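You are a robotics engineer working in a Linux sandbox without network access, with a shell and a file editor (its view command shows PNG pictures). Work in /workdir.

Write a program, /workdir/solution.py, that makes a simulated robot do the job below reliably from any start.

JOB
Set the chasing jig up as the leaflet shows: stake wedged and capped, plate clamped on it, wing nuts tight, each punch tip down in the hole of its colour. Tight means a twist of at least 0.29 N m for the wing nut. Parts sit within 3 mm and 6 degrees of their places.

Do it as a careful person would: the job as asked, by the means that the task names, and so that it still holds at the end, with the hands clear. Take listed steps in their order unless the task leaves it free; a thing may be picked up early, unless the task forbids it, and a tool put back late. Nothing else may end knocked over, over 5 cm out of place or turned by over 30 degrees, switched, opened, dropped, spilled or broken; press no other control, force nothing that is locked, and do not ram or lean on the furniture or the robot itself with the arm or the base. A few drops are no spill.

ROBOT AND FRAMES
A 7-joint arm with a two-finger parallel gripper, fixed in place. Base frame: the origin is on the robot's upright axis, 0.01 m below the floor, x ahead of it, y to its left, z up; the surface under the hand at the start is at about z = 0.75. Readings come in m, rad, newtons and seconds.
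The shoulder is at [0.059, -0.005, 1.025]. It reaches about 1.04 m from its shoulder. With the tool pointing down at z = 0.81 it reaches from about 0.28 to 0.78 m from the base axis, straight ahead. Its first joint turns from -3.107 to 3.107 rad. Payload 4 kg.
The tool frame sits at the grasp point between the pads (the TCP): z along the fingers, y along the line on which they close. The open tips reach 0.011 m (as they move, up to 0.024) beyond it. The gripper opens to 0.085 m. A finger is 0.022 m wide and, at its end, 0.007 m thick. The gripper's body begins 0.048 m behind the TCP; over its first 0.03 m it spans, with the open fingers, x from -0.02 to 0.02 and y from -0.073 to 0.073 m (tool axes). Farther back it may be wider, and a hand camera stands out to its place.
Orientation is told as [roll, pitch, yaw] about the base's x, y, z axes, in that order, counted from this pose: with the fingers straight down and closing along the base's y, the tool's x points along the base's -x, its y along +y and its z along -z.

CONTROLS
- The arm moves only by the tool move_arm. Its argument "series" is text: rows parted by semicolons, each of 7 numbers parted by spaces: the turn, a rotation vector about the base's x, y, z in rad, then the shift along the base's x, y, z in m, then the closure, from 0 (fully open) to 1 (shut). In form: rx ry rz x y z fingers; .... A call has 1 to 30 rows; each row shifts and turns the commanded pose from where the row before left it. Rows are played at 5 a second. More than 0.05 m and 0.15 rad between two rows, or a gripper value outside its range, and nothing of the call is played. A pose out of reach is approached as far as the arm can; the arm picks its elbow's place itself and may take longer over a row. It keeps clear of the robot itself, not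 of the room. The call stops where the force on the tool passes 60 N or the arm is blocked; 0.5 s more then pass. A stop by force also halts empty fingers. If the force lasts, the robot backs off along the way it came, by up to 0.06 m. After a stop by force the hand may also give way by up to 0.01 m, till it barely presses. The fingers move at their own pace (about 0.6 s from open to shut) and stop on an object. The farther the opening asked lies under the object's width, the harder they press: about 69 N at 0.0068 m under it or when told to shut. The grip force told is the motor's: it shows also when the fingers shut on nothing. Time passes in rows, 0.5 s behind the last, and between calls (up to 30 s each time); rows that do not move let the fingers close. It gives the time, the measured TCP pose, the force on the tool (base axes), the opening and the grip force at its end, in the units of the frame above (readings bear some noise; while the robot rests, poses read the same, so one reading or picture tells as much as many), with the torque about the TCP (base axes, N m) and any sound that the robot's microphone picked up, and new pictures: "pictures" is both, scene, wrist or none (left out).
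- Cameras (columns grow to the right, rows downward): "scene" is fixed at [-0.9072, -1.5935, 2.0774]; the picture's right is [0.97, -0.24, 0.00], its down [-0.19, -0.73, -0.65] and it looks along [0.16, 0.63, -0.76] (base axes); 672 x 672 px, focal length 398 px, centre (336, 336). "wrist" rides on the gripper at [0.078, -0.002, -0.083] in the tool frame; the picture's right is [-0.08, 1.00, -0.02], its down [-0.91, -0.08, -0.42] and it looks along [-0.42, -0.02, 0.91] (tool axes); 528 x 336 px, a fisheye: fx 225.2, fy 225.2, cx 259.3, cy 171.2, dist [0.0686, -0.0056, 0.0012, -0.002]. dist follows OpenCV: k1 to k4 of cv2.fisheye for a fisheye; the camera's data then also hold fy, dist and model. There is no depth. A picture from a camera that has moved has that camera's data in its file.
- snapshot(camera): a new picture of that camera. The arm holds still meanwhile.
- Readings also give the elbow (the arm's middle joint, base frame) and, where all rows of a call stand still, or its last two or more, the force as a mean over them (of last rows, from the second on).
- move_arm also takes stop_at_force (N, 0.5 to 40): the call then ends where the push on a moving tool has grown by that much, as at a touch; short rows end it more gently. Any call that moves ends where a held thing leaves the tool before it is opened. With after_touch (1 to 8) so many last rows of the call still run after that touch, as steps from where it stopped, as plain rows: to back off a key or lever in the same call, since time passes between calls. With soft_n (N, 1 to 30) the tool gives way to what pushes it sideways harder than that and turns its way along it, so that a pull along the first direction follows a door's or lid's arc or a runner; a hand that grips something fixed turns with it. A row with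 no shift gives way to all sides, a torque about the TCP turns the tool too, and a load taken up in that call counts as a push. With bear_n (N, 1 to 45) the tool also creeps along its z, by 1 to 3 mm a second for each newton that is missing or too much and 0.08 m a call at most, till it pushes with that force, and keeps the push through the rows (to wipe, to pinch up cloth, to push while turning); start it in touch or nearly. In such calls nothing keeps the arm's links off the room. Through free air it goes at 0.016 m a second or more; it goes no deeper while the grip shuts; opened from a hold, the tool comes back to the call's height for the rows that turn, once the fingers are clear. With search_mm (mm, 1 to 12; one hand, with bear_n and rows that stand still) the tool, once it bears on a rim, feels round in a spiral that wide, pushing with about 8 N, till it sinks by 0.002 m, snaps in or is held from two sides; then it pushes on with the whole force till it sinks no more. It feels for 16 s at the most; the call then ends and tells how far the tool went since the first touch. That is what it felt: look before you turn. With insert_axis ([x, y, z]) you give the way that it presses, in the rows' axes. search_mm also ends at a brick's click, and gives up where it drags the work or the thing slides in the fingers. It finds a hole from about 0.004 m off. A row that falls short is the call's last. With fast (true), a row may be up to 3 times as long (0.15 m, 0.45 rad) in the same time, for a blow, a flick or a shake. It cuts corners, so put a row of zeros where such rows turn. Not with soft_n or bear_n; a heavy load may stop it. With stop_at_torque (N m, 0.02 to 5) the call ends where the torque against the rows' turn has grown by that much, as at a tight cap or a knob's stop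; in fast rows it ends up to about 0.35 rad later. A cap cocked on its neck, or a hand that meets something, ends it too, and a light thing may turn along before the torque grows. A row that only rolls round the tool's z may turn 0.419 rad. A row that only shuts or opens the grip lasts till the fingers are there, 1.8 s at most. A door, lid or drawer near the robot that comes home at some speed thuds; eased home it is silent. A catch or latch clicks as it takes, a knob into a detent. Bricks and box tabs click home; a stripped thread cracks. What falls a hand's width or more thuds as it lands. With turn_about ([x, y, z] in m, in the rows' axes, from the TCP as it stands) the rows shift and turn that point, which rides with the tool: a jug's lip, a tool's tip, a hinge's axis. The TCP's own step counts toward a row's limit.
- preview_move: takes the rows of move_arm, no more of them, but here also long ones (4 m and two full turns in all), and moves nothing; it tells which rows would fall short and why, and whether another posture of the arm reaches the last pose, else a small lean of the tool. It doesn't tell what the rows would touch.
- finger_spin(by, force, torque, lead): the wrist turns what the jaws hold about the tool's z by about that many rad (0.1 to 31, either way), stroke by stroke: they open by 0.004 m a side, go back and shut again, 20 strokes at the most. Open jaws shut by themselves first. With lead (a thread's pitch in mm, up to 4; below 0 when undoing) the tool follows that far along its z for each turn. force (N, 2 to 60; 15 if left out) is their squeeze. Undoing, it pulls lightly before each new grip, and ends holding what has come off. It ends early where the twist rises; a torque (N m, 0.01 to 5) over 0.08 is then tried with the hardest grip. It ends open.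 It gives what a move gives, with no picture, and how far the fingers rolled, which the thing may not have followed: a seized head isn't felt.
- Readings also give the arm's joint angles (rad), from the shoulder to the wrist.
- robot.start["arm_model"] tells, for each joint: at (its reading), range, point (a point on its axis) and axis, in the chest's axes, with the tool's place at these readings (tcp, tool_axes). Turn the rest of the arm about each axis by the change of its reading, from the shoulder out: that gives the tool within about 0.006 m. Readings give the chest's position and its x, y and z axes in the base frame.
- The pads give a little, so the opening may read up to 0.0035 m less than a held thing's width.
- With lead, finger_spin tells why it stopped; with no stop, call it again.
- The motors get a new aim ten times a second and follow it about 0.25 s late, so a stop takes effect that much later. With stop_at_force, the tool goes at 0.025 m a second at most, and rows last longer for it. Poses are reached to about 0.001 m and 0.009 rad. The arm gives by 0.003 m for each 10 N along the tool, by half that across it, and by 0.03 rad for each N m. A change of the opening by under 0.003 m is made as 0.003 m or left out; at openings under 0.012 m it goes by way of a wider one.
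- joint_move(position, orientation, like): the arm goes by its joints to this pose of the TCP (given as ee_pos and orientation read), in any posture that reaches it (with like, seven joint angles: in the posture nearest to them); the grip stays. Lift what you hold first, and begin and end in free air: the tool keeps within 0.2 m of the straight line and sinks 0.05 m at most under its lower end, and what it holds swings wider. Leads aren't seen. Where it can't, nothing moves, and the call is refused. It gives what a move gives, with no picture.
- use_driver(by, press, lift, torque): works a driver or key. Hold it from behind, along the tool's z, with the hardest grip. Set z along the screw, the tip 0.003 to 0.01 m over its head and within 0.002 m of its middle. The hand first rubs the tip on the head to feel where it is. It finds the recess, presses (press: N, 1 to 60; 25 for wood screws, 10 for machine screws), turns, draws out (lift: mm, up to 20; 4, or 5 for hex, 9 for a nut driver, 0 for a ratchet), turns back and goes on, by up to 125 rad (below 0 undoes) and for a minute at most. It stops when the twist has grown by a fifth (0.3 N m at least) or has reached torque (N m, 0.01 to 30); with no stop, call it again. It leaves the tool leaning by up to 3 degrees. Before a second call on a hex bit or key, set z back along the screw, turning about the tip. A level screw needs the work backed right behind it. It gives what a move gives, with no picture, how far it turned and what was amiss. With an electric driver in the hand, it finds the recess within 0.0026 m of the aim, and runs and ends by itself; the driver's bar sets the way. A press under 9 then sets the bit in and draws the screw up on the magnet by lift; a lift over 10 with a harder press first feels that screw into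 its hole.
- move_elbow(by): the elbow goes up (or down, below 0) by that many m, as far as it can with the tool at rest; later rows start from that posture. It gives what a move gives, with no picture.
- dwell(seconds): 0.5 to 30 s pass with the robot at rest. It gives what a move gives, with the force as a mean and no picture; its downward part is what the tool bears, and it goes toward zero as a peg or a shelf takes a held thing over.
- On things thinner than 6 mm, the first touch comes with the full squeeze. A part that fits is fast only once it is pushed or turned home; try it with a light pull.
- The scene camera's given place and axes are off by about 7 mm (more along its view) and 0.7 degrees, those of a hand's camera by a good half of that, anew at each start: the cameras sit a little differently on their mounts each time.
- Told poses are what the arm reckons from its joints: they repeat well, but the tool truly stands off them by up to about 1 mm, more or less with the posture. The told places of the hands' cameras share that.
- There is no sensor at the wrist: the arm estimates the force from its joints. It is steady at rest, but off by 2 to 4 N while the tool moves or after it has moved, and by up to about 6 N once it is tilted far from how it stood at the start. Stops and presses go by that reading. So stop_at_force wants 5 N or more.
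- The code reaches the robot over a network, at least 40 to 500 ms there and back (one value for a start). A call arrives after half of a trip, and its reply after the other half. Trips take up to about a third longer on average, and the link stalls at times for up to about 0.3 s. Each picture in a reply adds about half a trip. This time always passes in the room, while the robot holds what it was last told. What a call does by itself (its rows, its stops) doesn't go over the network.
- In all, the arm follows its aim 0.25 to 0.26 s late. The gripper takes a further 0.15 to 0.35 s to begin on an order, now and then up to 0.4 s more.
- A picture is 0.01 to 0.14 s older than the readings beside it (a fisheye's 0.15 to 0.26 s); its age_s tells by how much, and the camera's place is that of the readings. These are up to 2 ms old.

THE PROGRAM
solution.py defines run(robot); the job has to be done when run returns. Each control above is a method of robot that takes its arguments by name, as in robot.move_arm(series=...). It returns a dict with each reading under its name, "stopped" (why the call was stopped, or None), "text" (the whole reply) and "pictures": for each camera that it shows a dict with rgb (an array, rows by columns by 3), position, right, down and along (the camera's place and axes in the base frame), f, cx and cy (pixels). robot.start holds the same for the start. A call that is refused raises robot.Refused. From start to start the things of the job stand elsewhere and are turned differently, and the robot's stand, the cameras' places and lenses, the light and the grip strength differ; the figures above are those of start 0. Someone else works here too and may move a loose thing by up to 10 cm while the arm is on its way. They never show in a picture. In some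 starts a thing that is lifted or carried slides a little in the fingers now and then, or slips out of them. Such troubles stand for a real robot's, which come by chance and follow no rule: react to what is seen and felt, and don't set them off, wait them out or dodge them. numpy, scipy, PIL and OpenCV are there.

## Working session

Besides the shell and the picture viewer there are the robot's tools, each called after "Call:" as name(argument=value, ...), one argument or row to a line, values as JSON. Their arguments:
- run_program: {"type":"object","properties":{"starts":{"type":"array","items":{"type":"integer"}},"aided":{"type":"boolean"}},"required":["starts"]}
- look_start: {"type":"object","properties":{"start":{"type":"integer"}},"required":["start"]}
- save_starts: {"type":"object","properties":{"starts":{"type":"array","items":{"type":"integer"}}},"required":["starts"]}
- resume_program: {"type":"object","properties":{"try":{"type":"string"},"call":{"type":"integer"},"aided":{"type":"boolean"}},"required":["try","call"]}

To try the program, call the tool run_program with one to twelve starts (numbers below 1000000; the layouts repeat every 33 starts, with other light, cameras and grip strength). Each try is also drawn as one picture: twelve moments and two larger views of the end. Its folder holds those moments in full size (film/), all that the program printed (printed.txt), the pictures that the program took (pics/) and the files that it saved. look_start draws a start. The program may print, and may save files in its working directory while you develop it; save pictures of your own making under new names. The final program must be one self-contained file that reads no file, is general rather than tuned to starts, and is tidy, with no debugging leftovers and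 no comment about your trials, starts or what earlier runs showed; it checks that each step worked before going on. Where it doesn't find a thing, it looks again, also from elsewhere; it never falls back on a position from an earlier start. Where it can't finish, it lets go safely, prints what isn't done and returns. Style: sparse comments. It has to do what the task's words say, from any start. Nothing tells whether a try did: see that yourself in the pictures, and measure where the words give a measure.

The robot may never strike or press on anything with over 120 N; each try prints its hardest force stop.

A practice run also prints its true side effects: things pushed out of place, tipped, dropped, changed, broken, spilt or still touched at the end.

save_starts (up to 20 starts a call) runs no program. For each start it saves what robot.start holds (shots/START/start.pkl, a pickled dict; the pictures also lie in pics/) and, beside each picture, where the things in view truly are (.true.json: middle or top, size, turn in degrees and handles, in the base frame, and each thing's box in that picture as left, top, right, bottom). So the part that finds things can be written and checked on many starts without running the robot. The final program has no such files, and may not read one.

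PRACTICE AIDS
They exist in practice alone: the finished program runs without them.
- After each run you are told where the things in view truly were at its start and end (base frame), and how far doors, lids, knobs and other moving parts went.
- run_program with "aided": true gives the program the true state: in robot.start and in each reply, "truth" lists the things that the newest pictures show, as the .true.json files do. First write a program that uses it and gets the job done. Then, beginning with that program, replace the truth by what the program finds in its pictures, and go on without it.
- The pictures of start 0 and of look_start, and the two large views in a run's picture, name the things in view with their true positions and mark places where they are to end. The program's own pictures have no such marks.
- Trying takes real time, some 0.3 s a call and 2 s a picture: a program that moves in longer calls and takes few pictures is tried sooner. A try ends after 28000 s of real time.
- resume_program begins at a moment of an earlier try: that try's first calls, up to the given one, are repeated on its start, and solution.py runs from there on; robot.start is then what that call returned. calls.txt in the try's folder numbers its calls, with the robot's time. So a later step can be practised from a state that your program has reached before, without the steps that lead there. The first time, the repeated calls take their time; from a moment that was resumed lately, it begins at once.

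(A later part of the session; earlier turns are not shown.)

View /workdir/pics/m.png

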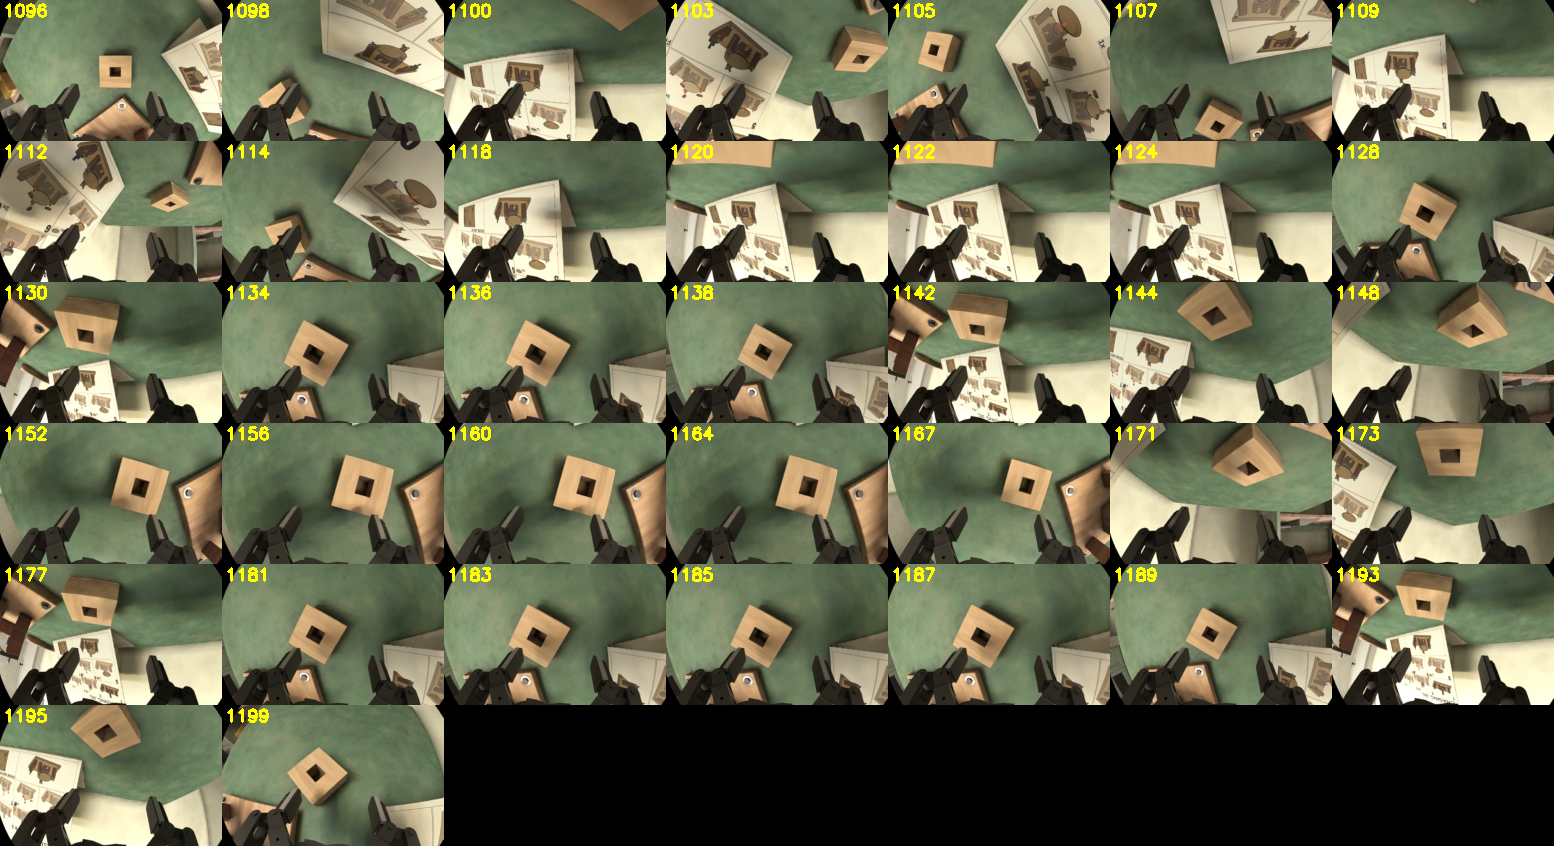

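```bash
cd /workdir && ls && ls dev src && cmp solution.py dev/final_102.py && echo same && wc -l src/*.py && ls -d runs/* 2>/dev/null | tail -30
```

```text
__pycache__
dev
pics
runs
shots
solution.py
src
start0
tab.py
dev:
R0.pkl
R1.pkl
again.py
base0.py
bench_0.pkl
bench_11.pkl
bench_13.pkl
bench_16.pkl
bench_18.pkl
bench_19.pkl
bench_2.pkl
bench_21.pkl
bench_24.pkl
bench_26.pkl
bench_27.pkl
bench_6.pkl
bench_7.pkl
bench_8.pkl
cases.py
d.sh
drops.py
dur.py
e1.py
e10.py
e11.py
e12.py
e13.py
e14.py
e2.py
e3.py
e4.py
e5.py
e6.py
e7.py
e8.py
e9.py
easel.py
ecommon.py
ends.py
exp.sh
final.sh
final_066.py
final_080.py
final_095.py
final_102.py
fitjig.py
fitjig2.py
fitjig3.py
fitparts.py
hooks.py
hts.py
inj.sh
inject.py
j4.pkl
lands.py
leaffit.py
lg.sh
lowc.py
lowp.py
mock.py
mont.py
monte.py
monte2.py
moved.py
o.py
o2.py
ov.py
param.py
plantest.py
pp.py
probe.py
pull.py
rep.py
res.sh
shear.py
show.py
src_v0
src_v102
src_v66
src_v78
src_v80
src_v91
src_v95
st.py
stock.py
sum.sh
tab2.py
tilts.py
tq.py
tr.sh
tri.py
util.py

src:
a_geom.py
b_parts.py
c_pictures.py
d_see.py
e_arm.py
f_bench.py
g_plan.py
h_look.py
i_handle.py
j_job.py
same
   196 src/a_geom.py
   154 src/b_parts.py
   216 src/c_pictures.py
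   127 src/d_see.py
   211 src/e_arm.py
   214 src/f_bench.py
   197 src/g_plan.py
   223 src/h_look.py
   293 src/i_handle.py
   284 src/j_job.py
  2115 total
runs/095_start3111
runs/095_start3112
runs/095_start3113
runs/095_start3114
runs/095_start3115
runs/095_start3116
runs/095_start3117
runs/095_start3118
runs/096_start3112
runs/097_start3112
runs/098_start3112
runs/099_start3112
runs/100_start3112
runs/101_start3112
runs/102_start3119
runs/102_start3120
runs/102_start3121
runs/102_start3122
runs/102_start3123
runs/102_start3124
runs/102_start3125
runs/102_start3126
runs/102_start3127
runs/102_start3128
runs/102_start3129
runs/102_start3130
runs/103_start3128
runs/104_start3128
runs/105_start3128
runs/106_start3128
```

```bash
cd /workdir && cat src/j_job.py
```

```text
# ---------------------------------------------------------------- the job

STAKE_SEAT, WEDGE_SEAT, CAP_SEAT, PLATE_SEAT, PUNCH_SEAT = 32, -19, 96, 112.5, BOARD_TOP
DOG_TOP, HUB = POST_TOP + 9.8, 14.8
# The twist to aim at and the least to accept, in N m; both allow for the error of the torque reading.
TWIST, TIGHT = 0.6, 0.45
TRIES = 10


class Job(Handler):
    def seat(self, x, y, z, frame=np.eye(4)):
        return self.bench.jig @ frame @ pose(np.array([x, y, z]) * JIG.mm)

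    def nearest(self, things, kind, T):
        things = [thing for thing in things if thing.kind is kind]
        if not things:
            self.survey()
            raise Trouble(f"no {kind.name} was found")
        return min(things, key=lambda thing: norm(thing.middle - T[:3, 3]))

    def fetch(self, thing, goals, way=-EZ):
        """Takes a thing in a grasp that suits one of the goals, and gives that goal."""
        for _ in range(4):
            self.inspect(thing)
            move = self.plan(thing, goals, way)
            if not move:
                (self.rake if norm((thing.middle - SHOULDER)[:2]) > 0.78 else self.drag)(thing)
                self.find_again(thing)
                continue
            grasp, target, final = move
            self.take(thing, grasp)
            if final:
                return target
            self.set_down(target)
        raise Trouble(f"the {thing.kind.name} could not be taken the right way")

    def confirm(self, thing, goal):
        """Checks that a thing sits in its place, with further looks if the first leaves doubt."""
        bench, view = self.bench, self.arm.look()
        for _ in range(3):
            score, seen = refined(thing.kind, [goal], [view], unhidden(bench.others(thing)))
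            log('confirm', thing.kind.name, round(score, 2), ((seen.T - goal)[:3, 3] / MM).round(1), terr(Thing(thing.kind, goal)))  #D
            draw(view, [Thing(thing.kind, goal)])  #D
            if score > 0.45 and norm((seen.T - goal)[:3, 3]) < 0.003:
                thing.T = goal
                return bench.file(thing, bench.placed)
            self.shunned.append(view.tool)
            view = self.look_at(apply(goal, thing.kind.middle), (0.19, 0.24), lambda ray: 8 * (ray[2] + 0.75) ** 2, thing)
        raise Trouble(f"the {thing.kind.name} is not in its place")

    def fit_part(self, kind, goals, depth):
        self.fit_thing(self.nearest(self.bench.loose, kind, goals[0]), goals, depth)

    def fit_thing(self, thing, goals, depth):
        goal = self.fetch(thing, goals)
        self.insert(goal, -EZ, depth * JIG.mm)
        self.let_go()
        self.confirm(thing, goal)

    def push(self, thing, options, past, force, tilts=range(-10, 41, 10)):
        """Pushes a thing with the side of the shut fingers; an option is a cost, the point to end at, and the way."""
        arm, moves = self.arm, []
        for (cost, end, way), yaw, tilt in itertools.product(options, (0, np.pi), np.multiply(tilts, DEG)):
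            R = rot(EZ * bearing(way)) @ rot(-EY * tilt) @ hand(yaw)
            T = pose(end - R @ [0.011 * np.sign(R[:, 0] @ way), 0, tip_reach(0)], R)
            cost += abs(tilt - (10 * DEG if thing.kind is WEDGE else 0)) * 3 + self.dislike(T)
            moves.append((cost, [(shifted(T, way * by), 0, 1) for by in (max(past, 0.004), -0.026)], (T, way)))
        _, move = self.terrain(thing).cheapest(moves)
        if not move:
            raise Trouble(f"there is no room to push the {thing.kind.name}")
        T, way = move
        arm.jaws(0)
        self.travel(shifted(T, -way * 0.026), T)
        arm.settle(shifted(T, -way * 0.025))
        left = arm.press(T, way, force, past, 0.002)
        log('pushed', thing.kind.name, round(left / MM, 1), arm.force, 'lean', round(lean(T) / DEG))  #D
        arm.move(-way * 0.015)
        arm.move(EZ * 0.04)
        arm.jaws(0.06)
        return left

    def rake(self, thing):
        """Pulls in a thing that lies too far out, with the shut fingers behind it."""
        hull, room, options = apply(thing.T, thing.kind.hull), self.room_round(thing, thing.floor), []
        for way in ANY:
            inward, back = way @ heading(bearing(SHOULDER - thing.middle)), ((thing.middle - hull) @ way).max()
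            if inward > 0.5 and all(self.bench.at(room, hull + way * by).min() > 0.004 for by in (0.04, 0.075)):
                behind = np.r_[thing.middle[:2], thing.floor + 0.005] - way * back
                options.append((50 * back - 3 * inward, behind, way))
        self.push(thing, options, 0.05, 9, (-30, -40, -50))

    def stake(self):
        self.fit_part(STAKE, spun(self.seat(0, 0, STAKE_SEAT), (0, np.pi)), BLOCK_TOP - STAKE_SEAT)

    def feed_wedge(self):
        goal, way = self.seat(-34, 0, SLOT_FLOOR + 1), self.bench.jig[:3, 0]
        wedge = self.nearest(self.bench.loose, WEDGE, goal)
        self.fetch(wedge, [goal], way)
        overshoot = -self.insert(goal, unit(way - 0.035 * EZ), 66 * JIG.mm)
        if overshoot > 0.008:
            self.arm.move(-way * overshoot, 0.004)
        self.let_go()
        self.bench.file(wedge, self.bench.placed)

    def drive_wedge(self):
        goal = self.seat(WEDGE_SEAT, 0, SLOT_FLOOR)
        wedge = self.nearest(self.bench.placed, WEDGE, goal)
        # The taper is so slight that the wedge can be pushed too far.
        if self.push(wedge, [(0, apply(goal, np.array([-60.5, 0, 9]) * JIG.mm), goal[:3, 0])], 0.0035, 9) > 0.003:
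            raise Trouble("the wedge did not go home")
        self.confirm(wedge, goal)

    def cap(self):
        self.fit_part(CAP, spun(self.seat(0, 0, CAP_SEAT), ALL_ROUND), 9)

    def lay_plate(self):
        goals = spun(self.seat(0, 0, PLATE_SEAT), ALL_ROUND)
        plate = self.nearest(self.bench.loose, PLATE, goals[0])
        goal = self.fetch(plate, goals)
        self.carry(shifted(goal, EZ * 0.05), goal)
        keep_case(self, self.arm.look())  #D
        log('plate', terr(Thing(PLATE, self.arm.tool @ self.held.hold)), self.arm.gap, self.arm.tool[:3, 2])  #D
        self.check_grip()
        left = self.arm.press(self.held.tool_for(goal), -EZ, 6, 0.0)
        log('plate down', round(left / MM, 1), self.arm.force)  #D
        if left > 0.012:
            raise Trouble("the plate did not come down on the cap")
        self.let_go()
        self.bench.file(plate, self.bench.placed)

    def centre_plate(self):
        bench, goal = self.bench, self.seat(0, 0, PLATE_SEAT)
        plate = self.nearest(bench.placed, PLATE, goal)
        for tolerance in np.array([1.2, 1.4, 1.6, 2, 2.4]) * MM:
            self.arm.jaws(OPEN)
            view = self.look_down(goal[:3, 3], (0.22, 0.26))
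            score, seen = refined(PLATE, [shifted(goal, by) for by in (ORIGIN, *lifted(circle(0.006, n=6), 0))],
                                  [view], unhidden(bench.others(plate)))
            off, plate.T = (seen.T - goal)[:3, 3], seen.T
            log('plate at', round(score, 2), (off / MM).round(1), terr(seen))  #D
            if score < 0.5:
                break
            if norm(off) < tolerance:
                return
            nudges = [(20 * (1 + unit(off) @ way), goal[:3, 3] + (EZ * 11 - way * 79.2) * JIG.mm, way) for way in ANY]
            self.push(plate, nudges, 0, 8)
        raise Trouble("the plate is not centred")

    def dog(self, post):
        self.fit_part(DOG, [self.seat(STUD, 0, POST_TOP, post)], STUD_TOP - POST_TOP)

    def nut_on_stud(self, nut, view, post):
        """Sees how a nut on its stud is turned, and gives its height above the dog."""
        seat, keep = self.seat(STUD, 0, DOG_TOP, post), unhidden(self.bench.others(nut))
        poses = [Fit(NUT.shape, [view], lambda x: seat @ flat(x[:3], x[3]), [0, 0, height, yaw],
                     [0.0002, 0.0002, 0.004, 0.2], (6, 4, 3, 2), keep).T
                 for height in (0, 0.004, 0.008) for yaw in ALL_ROUND[:12]]
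        (support, _, colour), T = max(((agreement(NUT.shape, T, [view], keep), T) for T in poses), key=lambda pair: pair[0][0])
        score = support + 0.25 * min(colour[0] - colour[1], 1)
        log('on stud', round(score, 2), ((T - seat)[:3, 3] / MM).round(1), terr(Thing(NUT, T)))  #D
        draw(view, [Thing(NUT, T)])  #D
        if score < 0.48:
            raise Trouble("the wing nut is not seen on its stud")
        nut.T = T
        return (T - seat)[2, 3]

    def start_nut(self, post):
        goals = spun(self.seat(STUD, 0, STUD_TOP - 4, post), ALL_ROUND)
        nut = self.nearest(self.bench.loose, NUT, goals[0])
        self.fetch(nut, goals)
        self.insert(min(goals, key=lambda T: abs(posture(self.held.tool_for(T))[6] - 1.5)), -EZ, 4 * JIG.mm)
        self.arm.twist(-np.pi, bear_n=4, stop_at_torque=0.5)
        self.let_go()
        self.nut_on_stud(nut, self.arm.look(), post)
        self.bench.file(nut, self.bench.placed)

    def tighten_nut(self, post):
        """Turns a nut by its hub in half turns; once it bites, the pads' edges drive the wings."""
        arm, wide = self.arm, 39 * NUT.mm + 0.012
        spot = self.seat(STUD, 0, DOG_TOP + 3, post)[:3, 3] + EZ * tip_reach(HUB * NUT.mm)
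        nut = self.nearest(self.bench.placed, NUT, pose(spot))
        first = (yaw_of(nut.T) - bearing(spot)) % np.pi
        T = pose(spot, hand(bearing(spot) + np.pi / 2 + first))
        arm.jaws(wide)
        self.travel(shifted(T, EZ * 0.03), T)
        self.nut_on_stud(nut, arm.look(), post)
        idle = [arm.torque]
        if abs(nut.T[:3, 0] @ T[:3, 0]) > 0.2 or not arm.line(T, stop_at_force=9):
            raise Trouble("the fingers did not get round the wing nut")
        for stroke in [first] + [np.pi] * 20:
            arm.settle(pose(spot, hand(bearing(-arm.tool[:3, 0]))))
            idle.append(arm.torque)
            arm.jaws(0.004)
            free = arm.twist(-stroke, stop_at_torque=0.4)
            log('stroke', round(stroke, 1), free, round(arm.torque - np.mean(idle), 2), round(arm.gap / MM, 1), arm.joints[[0, 6]])  #D
            if not free or arm.torque > np.mean(idle) + 0.35:
                break
            arm.jaws(wide)
            arm.twist(np.pi)
        twists = [0, 0]
        while min(twists[-2:]) < TWIST and len(twists) < 26:
            arm.twist(-3 * DEG)
            twists.append(arm.torque - np.mean(idle))
        log('twists', np.round(twists, 2))  #D
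        borne = arm.torque
        arm.jaws(wide)
        borne -= arm.torque
        log('borne', round(borne, 2))  #D
        arm.move(EZ * 0.03)
        if self.nut_on_stud(nut, arm.look(), post) > 0.004 + self.leniency / 40 or borne < TIGHT:
            raise Trouble("the wing nut is not tight")
        print(f"Wing nut tightened with {borne:.2f} N m.")

    def punch(self, hole):
        goals = spun(self.seat(*HOLES[hole], PUNCH_SEAT), ALL_ROUND)
        punch = self.nearest([thing for thing in self.bench.loose if thing.hole == hole], PUNCH, goals[0])
        self.fit_thing(punch, goals, RACK_TOP - PUNCH_SEAT)

    def review(self):
        goal = self.seat(0, 0, PLATE_SEAT)
        self.arm.jaws(OPEN)
        self.look_down(goal[:3, 3], (0.26, 0.3, 0.22))
        self.confirm(self.nearest(self.bench.placed, PLATE, goal), goal)

    def steps(self):
        steps = [("find the jig", self.find_jig), ("find the parts", self.survey), ("set the stake", self.stake),
                 ("feed the wedge", self.feed_wedge), ("drive the wedge", self.drive_wedge), ("cap the stake", self.cap),
                 ("lay the plate", self.lay_plate), ("centre the plate", self.centre_plate)]
        steps += [(f"set dog {i}", functools.partial(self.dog, post)) for i, post in enumerate(POSTS, 1)]
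        for i, post in enumerate(POSTS, 1):
            steps += [(f"start wing nut {i}", functools.partial(self.start_nut, post)),
                      (f"tighten wing nut {i}", functools.partial(self.tighten_nut, post))]
        steps += [(f"rack punch {i + 1}", functools.partial(self.punch, i)) for i in range(len(HOLES))]
        return steps + [("check the clamped plate", self.review)]

    def attempt(self, step):
        """Does a step, and after a trouble puts things straight and does it again."""
        trouble, self.shunned = None, []
        for failures in range(TRIES):
            self.leniency = 0.02 * failures
            try:
                if self.held:
                    self.put_back()
                if isinstance(trouble, Gone):
                    self.find_again(trouble.thing)
                if self.bench and failures in (3, 6):
                    self.survey()
                return step()
            except Trouble as error:
                trouble = error
                log('TROUBLE', error)  #D
        raise trouble

    def withdraw(self):
        """Sets down whatever is held, and lifts the hand clear."""
        arm = self.arm
        if self.held:
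            with contextlib.suppress(Trouble):
                self.put_back()
        if self.held:
            arm.move(-EZ * (arm.tool[2, 3] - self.bench.z), stop_at_force=6)
            self.let_go()
        if self.bench:
            arm.line(above(arm.aim, self.bench.z + 0.28))


def run(robot):
    robot = Spy(robot)  #D
    job = Job(robot)
    steps = job.steps()
    steps = dev_begin(job, steps)  #D
    try:
        while steps:
            dev_step(job, steps)  #D
            job.attempt(steps[0][1])
            del steps[0]
        print("The chasing jig is set up.")
    except Exception as trouble:
        log(traceback.format_exc(-2))  #D
        print(f"Stopped because {trouble}. Not done: {', '.join(name for name, _ in steps)}.")
    job.withdraw()
    dev_end(job)  #D
```

```bash
cd /workdir && cat src/i_handle.py
```

```text
# ---------------------------------------------------------------- taking and putting

# Tilts from which a thing that is let go on the table settles on its foot, with their costs.
TILTS = {NUT: [(15 * DEG, 0.8), (24 * DEG, 2)], DOG: [(45 * DEG, 1)]}
SLID = 0.28


def lean(T):
    return np.arccos(np.clip(-T[2, 2], -1, 1))


def way_in(T, height):
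    """The poses by which the hand comes down to T; fingers that lie one above the other end along themselves."""
    back = shifted(T, -T[:3, 2] * (0.025 if abs(T[2, 1]) > 0.1 else 0))
    return [raised(back, back[2, 3] + height), back, T]


def spun(T, turns):
    return [T @ flat(ORIGIN, turn) for turn in turns]


class Handler(Scout):
    """Takes loose things, and puts them down or into their places."""

    def room_round(self, thing, level):
        """For each cell, how far it is from the table's edge and from anything else that stands above a level."""
        bench = self.bench
        free = np.maximum(bench.clutter, bench.relief(bench.others(thing))) <= level + 2 * MM
        return ndimage.distance_transform_edt(free & (bench.table > 0)) * CELL

    def free_places(self, thing):
        """Costs, turns and spots of a few clear places on the table, in easy reach and not far from a thing."""
        bench, kind, room = self.bench, thing.kind, self.room_round(thing, self.bench.z)
        spare = room - kind.radius * (0.4 if kind is WEDGE else 1)
        cost = (120 * np.maximum(0.13 - spare, 0) ** 2 + 2 * norm(bench.grid - thing.middle) + 99 * (spare < 0.015)
                + 16 * np.maximum(abs(norm(bench.grid[..., :2]) - 0.56) - 0.08, 0))
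        for (i, j), yaw in itertools.product(peaks(-cost, 41, -50)[:5], ALL_ROUND[::2]):
            if bench.at(room, apply(resting(kind, rot(EZ * yaw), bench.grid[i, j]), kind.hull)).min() > 0.014:
                yield cost[i, j], rot(EZ * yaw), bench.grid[i, j]

    def best_move(self, terrain, grasps, targets, way, limit, toll=None):
        """The cost, and the grasp and target, of the easiest move; `targets(grasp)` gives costs and poses."""
        def taking(grasp):
            stations = [(T, grasp.opening, weight) for T, weight in zip(way_in(grasp.tool, 0.05)[::-1], (1, 0.1, 0.3))]
            return terrain.cheapest([(grasp.cost + self.dislike(grasp.tool), stations, None)], limit + 1)[0]

        def putting(grasp, cost, target):
            T = target @ inv(grasp.hold)
            cost += lean(T) + 8 * max(0, lean(T) - 55 * DEG) + self.dislike(T) + 0.25 * abs(wrist_turn(T) - wrist_turn(grasp.tool))
            return cost, [(T, grasp.width + 0.01, 1), (shifted(T, -0.06 * way), grasp.width, 0.3)], (grasp, target)

        best = None
        for grasp in sorted(grasps, key=lambda grasp: grasp.cost):
            cost = taking(grasp) if grasp.cost < limit else limit
            if cost < limit:
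                limit, move = terrain.cheapest([putting(grasp, cost + extra, T) for extra, T in targets(grasp)], limit, toll)
                best = move or best
        return limit, best

    def plan(self, thing, goals, way):
        """A grasp and where to take the thing: to one of its goals, or first to where it can be taken better."""
        def to_goal(T, limit=np.inf):
            return self.best_move(terrain, grasps(Thing(kind, T), True), lambda _: [(0, goal) for goal in goals], way, limit)

        def righted(grasp):
            axis = unit(np.cross(grasp.hold[2, :3], -EZ))
            return [(cost + extra + then, resting(kind, R @ rot(axis * tilt), spot))
                    for tilt, extra in [(0, 0)] + TILTS.get(kind, []) for (cost, R, spot), then in zip(places, onward)]

        def crosswise(axes, top, drop=0.0):
            """Poses in which the end that is to come up next points across the line of reach."""
            return [(cost + 3 * abs(heading(bearing(spot)) @ R @ axes @ top), resting(kind, R @ axes, spot + EZ * drop))
                    for cost, R, spot in places]

        def stood(_):
            return crosswise(rot(-EY * np.pi / 2), EZ) if kind is WEDGE else []

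        def laid(grasp):
            if kind is WEDGE:
                return crosswise(thing.T[:3, :3], EX)
            axis = unit(thing.T[:3, 2] - grasp.tool[:3, :3] @ [0.001, 0, 0.01])
            level = rot(unit(np.cross(axis, EZ)) * max(0, -np.arcsin(axis[2]))) @ thing.T[:3, :3]
            return crosswise(level, EZ, 0.009 * (kind is NUT and axis[2] < -0.9))

        def climb(grasp, target):
            a, b = posture(grasp.tool), posture(target @ inv(grasp.hold))
            return 12 * np.clip(max(terrain.sweep([a, *level_way(a, b), b], grasp.width)), 0, EASEL)

        terrain, kind = self.terrain(thing), thing.kind
        cost, move = to_goal(thing.T)
        log('plan', kind.name, round(cost, 2))  #D
        if cost < 5 + 4 * thing.moves:
            return *move, True
        places, final = list(self.free_places(thing)), True
        onward = [to_goal(resting(kind, R, spot), 10)[0] for _, R, spot in places if kind is not PUNCH]
        detours = [(righted, 0.5)] + [(halfway, 6 + 4 * thing.moves) for halfway in (stood, laid) if not upright(thing.T)]
        for targets, price in detours:
            total, detour = self.best_move(terrain, grasps(thing, False), targets, -EZ, cost - price, climb)
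            if detour:
                cost, move, final = total, detour, False
                log('  detour', targets.__name__, round(cost, 2))  #D
        return move and (*move, final)

    def drag(self, thing):
        """Draws a low thing out of a tight place under the tips of the shut fingers; a punch goes lengthwise."""
        arm, terrain, room = self.arm, self.terrain(thing), self.room_round(thing, thing.floor)
        top, leans, options = thing.middle + EZ * (thing.middle[2] - thing.floor), np.array([0, -12, 12, -27, 27]) * DEG, []
        starts = [(pose(top - R @ [aside, 0, tip_reach(0)], R), aside) for aside in (0, -0.007, 0.007)
                  for R in itertools.starmap(hand, itertools.product(ALL_ROUND, leans, leans[:3]))]
        starts = [(T, 3 * lean(T) + 150 * abs(aside) + self.dislike(T)) for T, aside in starts if terrain.cost(T, 0) < np.inf]
        for way, length in itertools.product(ANY, (0.06, 0.11, 0.16)):
            widths = self.bench.at(room, np.linspace(top, top + way * length, 16))
            rolls = thing.kind is PUNCH and abs(way @ thing.T[:3, 2]) < 0.96
            if widths.min() > min(widths[0] - CELL, thing.kind.radius) and not rolls:
                cost = 40 * max(0, 0.1 - widths[-1]) + 10 * abs(norm((top + way * length)[:2]) - 0.56) + 8 * length
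                options += [(cost + extra, [(shifted(T, way * length * t), 0, 0.5) for t in (0, 1, 0.5)], (T, way * length))
                            for T, extra in starts]
        _, move = terrain.cheapest(options)
        if not move or top[2] - thing.floor > 0.055:
            raise Trouble(f"the {thing.kind.name} can't be taken where it lies")
        T, shift = move
        arm.jaws(0)
        self.travel(shifted(T, EZ * 0.02), T)
        self.shunned.append(T)
        left = arm.press(T, -EZ, 5, 0.008)
        if left < 0.008:
            arm.play([arm.aim] * 8 + between(arm.aim, shifted(arm.aim, shift), 0.004), bear_n=9, insert_axis=[0, 0, -1])
        log('dragged', thing.kind.name, round(left / MM, 1), (shift / MM).round(), 'lean', round(lean(T) / DEG), arm.force)  #D
        arm.move(EZ * 0.03)

    def take(self, thing, grasp):
        arm, kind, keep = self.arm, thing.kind, unhidden(self.bench.others(thing))
        arm.jaws(min(arm.gap, grasp.opening))
        self.travel(way_in(grasp.tool, 0.04)[0], grasp.tool)
        arm.jaws(grasp.opening)
        score, seen = refined(kind, [thing.T], [arm.look()], keep)
        log('hover', kind.name, round(score, 2), ((seen.middle - thing.middle) / MM).round(1), terr(seen))  #D
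        # Most edges of a wedge still fit when it has been moved lengthwise.
        if score < (0.9 - 2 * self.leniency if kind is WEDGE else 0.4) or norm(seen.middle - thing.middle) > 0.005:
            self.shunned.append(grasp.tool)
            raise Trouble("the punch has moved") if kind is PUNCH else Gone(thing)
        shift = (seen.middle - thing.middle) * [0.6, 0.6, 0]
        thing.T, path = shifted(thing.T, shift), way_in(shifted(grasp.tool, shift), 0.04)
        if not (arm.play(path[1:], stop_at_force=9) and self.pinch(thing, grasp._replace(tool=path[-1]))):
            self.shunned.append(grasp.tool)
            arm.play(way_in(arm.aim, 0.04)[1::-1])
            raise Trouble(f"the {kind.name} was not gripped")
        if kind not in (PLATE, PUNCH):
            held, view = self.held, arm.look()
            hold = self.held.hold  #D
            held.hold = held.first_hold = self.seen_hold(view, held.hold, (0.7, 0.4, 0.05, 0.1, 0.1, 1.5), (4, 3, 2))[1]
            held.shape = imprint(kind.shape, view.tool @ held.hold, view, keep)
            self.held.ref = (_calls[0], hold)  #D
            log('ref', ((self.held.hold - hold)[:3, 3] / MM).round(1), terr(Thing(kind, arm.tool @ self.held.hold)))  #D
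        self.lift(thing)

    def lift(self, thing):
        """Raises a gripped thing; what reaches in under the leaflet is drawn out first."""
        arm, bench, hull = self.arm, self.bench, apply(thing.T, thing.kind.hull)
        under = hull[bench.at(bench.first_clutter, hull) > bench.z + 0.06]
        if len(under):
            out = heading(bearing(arm.tool[:3, 3] - under.mean(axis=0)))
            log('draw out', out, np.ptp(under @ out))  #D
            arm.move(EZ * 0.004 + out * (np.ptp(under @ out) + 0.025), 0.005, stop_at_force=12)
        arm.move(EZ * (0.055 if thing.kind is PUNCH else 0.015), 0.008)
        if overreach(arm.aim) and (arm.aim - arm.tool)[2, 3] > 0.004:
            # At full stretch the shoulder lifts a load only once it is drawn in.
            arm.move(EZ * 0.01 - heading(bearing(thing.middle)) * 0.07, 0.005, stop_at_force=12)
        self.check_grip()

    def pinch(self, thing, grasp):
        """Shuts the fingers on a thing, feeling for the table first where they must reach right down to it."""
        arm = self.arm
        arm.settle(grasp.tool)
        lowest = apply(grasp.tool, finger_points(round(grasp.width / MM)))[:, 2].min()
        if thing.kind is NUT and lowest < thing.floor + 1.5 * MM:
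            arm.jaws(grasp.width + 0.008)
            arm.move(-EZ * 0.006, 0.001, stop_at_force=5)
            log('touch', round((arm.tool - grasp.tool)[2, 3] / MM, 1), arm.force)  #D
        hold = inv(arm.tool) @ grasp.tool @ grasp.hold
        arm.jaws(grasp.width - (0.005 if thing.kind is CAP else 0.012))
        log('gripped', thing.kind.name, round((arm.gap - grasp.width) / MM, 1), arm.reply['grip_force'], 'lean', round(lean(arm.tool) / DEG))  #D
        if -0.0036 < arm.gap - grasp.width < (0.008 if thing.kind is PLATE else 0.0038):
            self.held = Held(thing, hold, min(arm.gap, grasp.width), arm.tool)
        else:
            arm.jaws(max(grasp.opening, arm.gap + 0.008))
        return self.held

    def check_grip(self):
        arm, held = self.arm, self.held
        if "left the tool" in (arm.reply["stopped"] or "") or arm.gap < max(held.width - 0.004, 0.0005):
            raise Trouble(f"the {held.thing.kind.name} slipped")

    def seen_hold(self, view, guess, spread, reaches):
        """Merit and result of fitting the held thing; the spread is in mm and degrees across, along the grip and up."""
        def place(x):
            return shifted(turned(view.tool @ guess, axes @ x[3:], pads), axes @ x[:3])

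        pads = apply(view.tool, EZ * (tip_reach(view.gap) - 0.005))
        axes = rot(EZ * (bearing(view.tool[:3, 1]) - np.pi / 2))
        shape, keep = self.held.shape, unhidden(self.bench.others(self.held.thing))
        fit = Fit(shape, [view], place, np.zeros(6), np.multiply(spread, [MM] * 3 + [DEG] * 3), reaches, keep)
        return fit.quality + agreement(shape, fit.T, [view], keep)[0], inv(view.tool) @ fit.T

    def reseat(self, view, proof=SLID):
        """Sees where the held thing has slid to, if that fits the view better than its first hold by so much."""
        self.check_grip()
        held, kind = self.held, self.held.thing.kind
        held.hold = held.first_hold
        keep_case(self, view)  #D
        still = self.seen_hold(view, held.hold, (0.5,) * 6, (3, 2))[0]
        sags, tilts = range(0, 19 if kind in (STAKE, PUNCH) else 10, 3), (0, -7, 7) if kind is PUNCH else (0,)
        sagged = [shifted(turned(held.hold, EY * tilt * DEG, EZ * 0.015), -view.tool[2, :3] * sag * MM)
                  for sag in sags for tilt in tilts]
        merit, hold = max((self.seen_hold(view, guess, (1, 0.3, 3, 0.3, 4, 0.3), (8, 6, 4, 3, 2)) for guess in sagged),
                          key=lambda pair: pair[0])
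        log('reseat', held.thing.kind.name, round(still, 2), round(merit, 2), (view.tool[:3, :3] @ apply(hold - held.hold, held.thing.kind.middle) / MM).round(1), (rotvec(hold @ inv(held.hold)) / DEG).round(1), terr(Thing(held.thing.kind, view.tool @ held.hold)), 'gap', round((view.gap - held.width) / MM, 1))  #D
        if merit > still + proof:
            held.hold = hold
            log('   SLID', terr(Thing(held.thing.kind, view.tool @ held.hold)))  #D
        held.thing.T = view.tool @ held.hold
        draw(view, [held.thing])  #D

    def carry(self, *targets):
        """Takes the held thing to the first of some poses."""
        self.travel(*map(self.held.tool_for, targets))

    def put_back(self):
        """Returns whatever is still in the fingers to where it was taken."""
        arm, held = self.arm, self.held
        arm.play([arm.aim] * 3)
        if arm.gap < OPEN * (1 - arm.closure) + (0.0015 if arm.closure < 1 else 0.0005):
            held.thing.T, self.held = arm.tool @ held.hold, None
            log('DROPPED', held.thing.kind.name, 'at', held.thing.middle - self.bench.z * EZ, 'from', held.origin[:2, 3])  #D
            raise Gone(held.thing)
        if held.thing.kind is PUNCH and upright(held.origin):
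            self.insert(held.origin, -EZ, 45 * PUNCH.mm)
        else:
            self.travel(shifted(held.taken_at, EZ * 0.04), held.taken_at)
            arm.press(held.taken_at, -EZ, 6, 0)
        self.let_go()
        held.thing.T = held.origin

    def let_go(self):
        arm, thing = self.arm, self.held.thing
        thing.T, self.held = arm.tool @ self.held.hold, None
        arm.jaws(arm.gap + 0.011)
        hover, back, _ = way_in(arm.aim, 0.04)
        arm.line(back, 0.005)
        arm.line(hover, 0.015)

    def set_down(self, target):
        self.carry(shifted(target, EZ * 0.02), target)
        self.reseat(self.arm.look())
        self.arm.press(self.held.tool_for(target), -EZ, 6, 0.0005)
        self.held.thing.moves += 1
        log('set down', round((self.arm.tool - self.held.tool_for(target))[2, 3] / MM, 1))  #D
        self.let_go()

    def jig_shift(self, view, point):
        """By how much the jig near a point seems shifted from where the arm now stands."""
        hidden = unhidden(self.bench.others(self.bench.placed[0]))
        fit = Fit(JIG.shape, [view], lambda x: shifted(self.bench.jig, x), np.zeros(3), np.array([0.5, 0.5, 0.1]) * MM, (4, 3, 2),
                  lambda points, eye: (norm(points - point) < 0.1) & hidden(points, eye))
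        log('jig shift', (fit.x / MM).round(1), round(fit.quality, 2))  #D
        return fit.x

    def insert(self, goal, way, depth):
        """Feeds the held thing along a way to its goal; it enters its seat a depth before that. Gives what is left."""
        arm, held = self.arm, self.held
        # A thing that has sagged in the fingers comes home early.
        slack = 0.003 if held.thing.kind is WEDGE else 0.45 * depth
        self.carry(shifted(goal, -way * (depth + max(slack, 0.015))), goal)
        for proof in (SLID, 0, np.inf):
            view = arm.look()
            self.reseat(view, proof)
            home = held.tool_for(shifted(goal, self.jig_shift(view, goal[:3, 3] - way * depth)))
            arm.line(shifted(home, -way * (depth + 0.004)), 0.01)
            arm.settle(shifted(home, -way * (depth + 0.003)))
            left = arm.press(home, way, 8, 0.002)
            log('pressed', round(left / MM, 1), ((arm.tool - home)[:3, 3] / MM).round(1), arm.force)  #D
            self.check_grip()
            if left > min(slack, 0.003):
                arm.play([arm.aim] * 2, bear_n=10, search_mm=3, insert_axis=way.tolist())
                left = arm.press(home, way, 10, 0.002)
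                log('searched', round(left / MM, 1), ((arm.tool - home)[:3, 3] / MM).round(1), arm.force)  #D
                self.check_grip()
            if left < slack:
                return left
            arm.move(-way * (depth - left + 0.01), 0.004)
        raise Trouble(f"the {held.thing.kind.name} did not go in")
```

```bash
cd /workdir && cat src/h_look.py
```

```text
# ---------------------------------------------------------------- getting about and looking

SURVEY = [(-0.1, 0.15), (0, 0.38), (0.22, 0.36), (0.2, 0.1), (0.2, -0.15), (0.24, -0.38), (0, -0.42), (-0.1, -0.2)]
CALIBRATION = [(50, 0), (90, 25), (130, 0), (180, -22), (230, 0), (270, 25), (310, 0)]
TUCKED = (0.1, 0, 1.45, 0, 1.5)
# Slanting views: how many, the height to aim at, the thing's long axis, and how much it matters to look across that.
SLANTS = {STAKE: (2, 18, EZ, 0), WEDGE: (1, 9, EX, 2), CAP: (0, 8, EX, 0), PLATE: (0, 18, EX, 0),
          DOG: (0, 5, EX, 0), NUT: (1, 10, EY, 2), PUNCH: (0, 77, EZ, 0)}


def lookalikes(thing):
    """The poses that look much like a thing's own from above."""
    kind, axis = thing.kind, SLANTS[thing.kind][2]
    line = thing.T[:3, :3] @ axis
    if abs(line[2]) > 0.9:
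        plumb = rot(np.cross(line, EZ) * np.sign(line[2])) @ thing.T[:3, :3]
        return [resting(kind, rot(EZ * turn) @ plumb, thing.spot) for turn in ALL_ROUND]
    return [flat(thing.spot, bearing(line) - bearing(rest[:3, :3] @ axis) + turn) @ rest
            for rest, _ in kind.rests for turn in ((0, np.pi) if kind is WEDGE else (0,))]


class Scout:
    """Moves the hand over the bench and keeps the knowledge of it up to date."""

    def __init__(self, robot):
        self.arm, self.bench, self.held, self.shunned, self.leniency = Arm(robot), None, None, [], 0.0
        self.camera = inv(self.arm.tool) @ self.arm.view().camera()

    def eye_pose(self, R, point, distance):
        """The tool pose with these axes from which the camera sees a point clear of the fingers, and the ray."""
        ray = R @ self.camera[:3, :3] @ rot(EX * 12 * DEG)[:, 2]
        return pose(point - distance * ray - R @ self.camera[:3, 3], R), ray

    def look_from_high(self, R, point, distance):
        T = self.eye_pose(R, point, distance)[0]
        if np.isfinite(strain(T)):
            self.arm.swing(posture(T), T)
        return self.arm.look()

    def find_jig(self):
        """Finds the jig, and from views all round it the size of things and the camera's true place."""
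        arm, view = self.arm, self.arm.view()
        JIG.resize(1)
        top = (norm(chroma(view.rgb) - view.table_colour()) < 0.1) & (view.clear > 0)
        spots = view.on_level(np.argwhere(top)[:, ::-1], 0.745)
        ahead = bearing(np.unique(np.round(spots[norm(spots[:, :2]) < 0.85] / 0.03), axis=0).sum(axis=0))
        for swing, yaw in itertools.product((0, 0.35, -0.35, 0.7, -0.7), (180, 130)):
            toward = ahead + swing
            view = self.look_from_high(hand(toward + yaw * DEG, -10 * DEG), heading(toward) * 0.48 + EZ * 0.78, 0.36)
            fits = [Fit(JIG.shape, [view], sized_pose, guess, [0.02, 0.02, 0.003, 0.1, 0.1], (8, 6, 4, 3))
                    for guess in jig_guesses(view, 0.745)]
            fit = max(fits, key=lambda fit: fit.quality, default=None)
            if fit and fit.quality > 0.65:
                break
        else:
            raise Trouble("the jig was not found")
        centre = apply(sized_pose(fit.x), [0, -0.03, 0.08])
        self.views = [view] + [self.look_from_high(hand(bearing(centre) + yaw * DEG, pitch * DEG), centre,
                                                   0.28 if pitch else 0.24) for yaw, pitch in CALIBRATION]
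        fit = calibrated(fit.x, self.views)
        log('calibrated', fit.x, round(fit.quality, 2))  #D
        if fit.quality < 0.7:
            raise Trouble("the views of the jig do not agree")
        arm.optics.mount = fit.x[5:]
        arm.optics.green = np.median([view.table_colour() for view in self.views], axis=0)
        self.camera = inv(view.tool) @ view.camera()
        for kind in KINDS:
            kind.resize(fit.x[4])
        self.bench = Bench(flat(fit.x[:3], fit.x[3]), self.views)

    def terrain(self, thing=None):
        return Terrain(self.bench, self.bench.others(thing), body_points(self.camera[:3, 3]))

    def dislike(self, T):
        """A cost for poses like those where something went wrong."""
        return sum(1.5 for bad in self.shunned if norm((T - bad)[:3, 3]) < 0.08 and np.trace(T[:3, :3].T @ bad[:3, :3]) > 2.8)

    def route(self, T, later, terrain):
        """The lowest way across for the hand and its load: a pose above the present one, postures, and a pose above T."""
        def too_near(stops):
            return (depth > -0.02 for depth in terrain.sweep(stops, arm.gap, *load))

        arm, load = self.arm, [apply(self.held.hold, self.held.thing.kind.hull)] if self.held else []
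        heights = np.arange(min(arm.aim[2, 3], T[2, 3], self.bench.z + 0.36), self.bench.z + 0.45, 0.02)
        for inward, height in itertools.product((0, 0.4, 1), heights):
            A, B = above(arm.aim, height), above(T, height)
            a, b = posture_like(A, arm.joints), posture(B, T, *later)
            tucked = [q + inward * (np.r_[q[0], TUCKED, q[6]] - q) for q in (a, b)]
            stops = [a, *(tucked if inward else level_way(a, b) if self.held else ()), b]
            if not any(too_near(stops)):
                break
        # A hand that already stands too near something may leave by the highest way.
        return A, None if any(itertools.dropwhile(bool, too_near(stops))) else stops[1:], B

    def travel(self, T, *later):
        """Up, across and down to T, in a posture that suits the later poses too."""
        arm = self.arm
        A, stops, B = self.route(T, later, self.terrain(self.held and self.held.thing))
        across = stops and arm.line(A) and all(map(arm.swing, stops[:-1])) and arm.swing(stops[-1], B)
        if not (across and (B is T or arm.line(T, 0.022))):
            log('no way', bool(stops), arm.reply['stopped'])  #D
            self.shunned.append(T)
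            raise Trouble("the way was not free")

    def look_at(self, point, distances, ray_cost, thing=None):
        """Takes a picture of a point from the handiest place."""
        terrain, sight, options = self.terrain(), self.terrain(thing), []
        for yaw, pitch, (rank, distance) in itertools.product(ALL_ROUND, np.arange(-50, 51, 10) * DEG, enumerate(distances)):
            T, ray = self.eye_pose(hand(yaw, pitch), point, distance)
            line = point - np.outer(np.arange(0.02, 0.16, 0.008), ray)
            blocked = 3 * (sight.depth(line, 0) > 0) + (sight.depth(line, 1) > 0) + 0.4 * (sight.depth(line, 2) > 0)
            turn = abs(wrist_turn(T) - self.arm.joints[6])
            cost = ray_cost(ray) + 0.5 * rank + 0.15 * turn + self.dislike(T) + (blocked if thing else 0)
            options.append((cost, [(shifted(T, -0.015 * EZ), self.arm.gap, 0.5), (T, self.arm.gap, 1)], T))
        _, T = terrain.cheapest(options)
        if T is None:
            raise Trouble("there is no place to look from")
        self.travel(T)
        return self.arm.look()

    def look_down(self, point, distances=(0.2, 0.25, 0.3), thing=None):
        return self.look_at(point, distances, lambda ray: 8 * (1 + ray[2]), thing)

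    def look_aslant(self, thing, views=()):
        def cost(ray):
            seen_before = any(unit(ray[:2]) @ unit(other[:2]) > 0.85 and other[2] > -0.85 for other in earlier)
            return 8 * (ray[2] + 0.6) ** 2 + 4 * seen_before + across * (ray @ thing.T[:3, :3] @ axis) ** 2

        _, height, axis, across = SLANTS[thing.kind]
        earlier = [unit(thing.middle - view.eye) for view in views]
        return self.look_at(apply(thing.T, EZ * height * thing.kind.mm), (0.17, 0.21, 0.26), cost, thing)

    def look_round(self, thing, views, count):
        """Makes some views of a thing up to a number with slanting ones."""
        while len(views) < count:
            views.append(self.look_aslant(thing, views))
        return views

    def survey(self):
        """Looks over the whole table and lists the loose things."""
        bench, views = self.bench, []
        self.arm.jaws(OPEN)
        for x, y in SURVEY:
            with contextlib.suppress(Trouble):
                views.append(self.look_down(apply(bench.jig, [x, y, 0]), (0.33, 0.29, 0.4, 0.46)))
                bench.chart(self.views + views)
        self.shunned += [view.tool for view in views]
        self.views = views
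        bench.take_stock(views, 0.52 - self.leniency)
        for thing in bench.loose:
            if thing.kind is PUNCH and not band_colour(thing, views, unhidden(bench.others(thing))).any():
                with contextlib.suppress(Trouble):
                    views = views + [self.look_aslant(thing)]
                    bench.match_punches(views)
                    log('band look', thing.hole)  #D
        log('stock', [(t.kind.name, t.hole if t.kind is PUNCH else round(t.score, 2)) for t in bench.loose])  #D

    def look_close(self, thing):
        """Finds a thing from close above its place, after a trouble also from the sides; gives the views."""
        bench, least = self.bench, 0.72 - 1.5 * self.leniency
        for _ in range(3):
            views = [self.look_down(thing.middle, (0.24, 0.28) if thing.kind is PLATE else (0.18, 0.22, 0.27), thing)]
            found = bench.sightings(thing, views, thing.middle, 0.04, least)
            if self.leniency and (found or bench.may_lean(thing, bench.others(thing))):
                # One of the slanting views may be blocked by something that is not mapped.
                guess, keep = (found + [thing])[0], unhidden(bench.others(thing))
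                slanting = self.look_round(thing, views, 4)[1:]
                views.remove(min(slanting, key=lambda view: refined(guess.kind, [guess.T], [view], keep)[0]))
                found = bench.sightings(thing, views, thing.middle, 0.04, least - 0.08)
            if not found:
                raise Gone(thing)
            off, thing.T = norm(found[0].middle - thing.middle), found[0].T
            if off < 0.015:
                break
        bench.chart(views[:1], afresh=False)
        return views

    def inspect(self, thing):
        """Finds a loose thing's exact pose; what the view from above leaves open, slanting ones tell."""
        kind, keep = thing.kind, unhidden(self.bench.others(thing))
        if kind is PUNCH and upright(thing.T):
            return self.inspect_punch(thing, keep)
        on_end = kind is WEDGE and thing.T[2, 0] > 0.97
        views = self.look_round(thing, [], 3) if on_end else self.look_close(thing)
        if SLANTS[kind][0]:
            self.look_round(thing, views, 1 + SLANTS[kind][0])
            log('  alike', [(describe(t), round(s, 2)) for s, t in sorted((refined(kind, [T], views, keep) for T in lookalikes(thing)), key=lambda p: -p[0])[:3]] if kind is not STAKE else '')  #D
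            thing.T = refined(kind, [thing.T] + lookalikes(thing), views, keep)[1].T
        if kind is WEDGE and upright(thing.T) and self.leniency:
            thing.T = either_way_up(thing.T, views[1:], keep)
        if SLANTS[kind][0]:  #D
            log('  slant', describe(thing), terr(thing))  #D

    def inspect_punch(self, punch, keep):
        views = [self.look_aslant(punch)]
        score, seen = slotted(punch.T, views, keep)
        if score > 0.55 and (score < 0.8 or seen.T[2, 2] < 0.999):
            score, seen = slotted(punch.T, self.look_round(punch, views, 3), keep)
        log('punch', round(score, 2), self.bench.likeness(seen, views).round(2), describe(seen), len(views), terr(seen))  #D
        punch.T = seen.T
        if score < 0.55 or self.bench.likeness(punch, views)[punch.hole] < ALIKE:
            self.survey()
            raise Trouble("the punch is not where it was")

    def find_again(self, thing):
        """Looks for a thing round the place where it last was, and then over the whole table."""
        last, centre, views, tried = thing.T, np.r_[thing.middle[:2], self.bench.z], [], []
        fallen = thing.T = resting(thing.kind, last[:3, :3], centre)
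        self.arm.jaws(OPEN)
        for x, y in [(0, 0), *circle(0.045, n=3)]:
            with contextlib.suppress(Trouble):
                views.append(self.look_down(centre + [x, y, 0], (0.27, 0.32, 0.38)))
            for seen in self.bench.sightings(thing, views, centre, 0.16, 0.62 - self.leniency)[:4]:
                if all(norm(seen.middle - spot) > 0.02 for spot in tried):
                    thing.T = seen.T
                    tried.append(seen.middle)
                    with contextlib.suppress(Trouble):
                        return self.look_close(thing)
                    thing.T = fallen
        thing.T = last
        self.survey()
```

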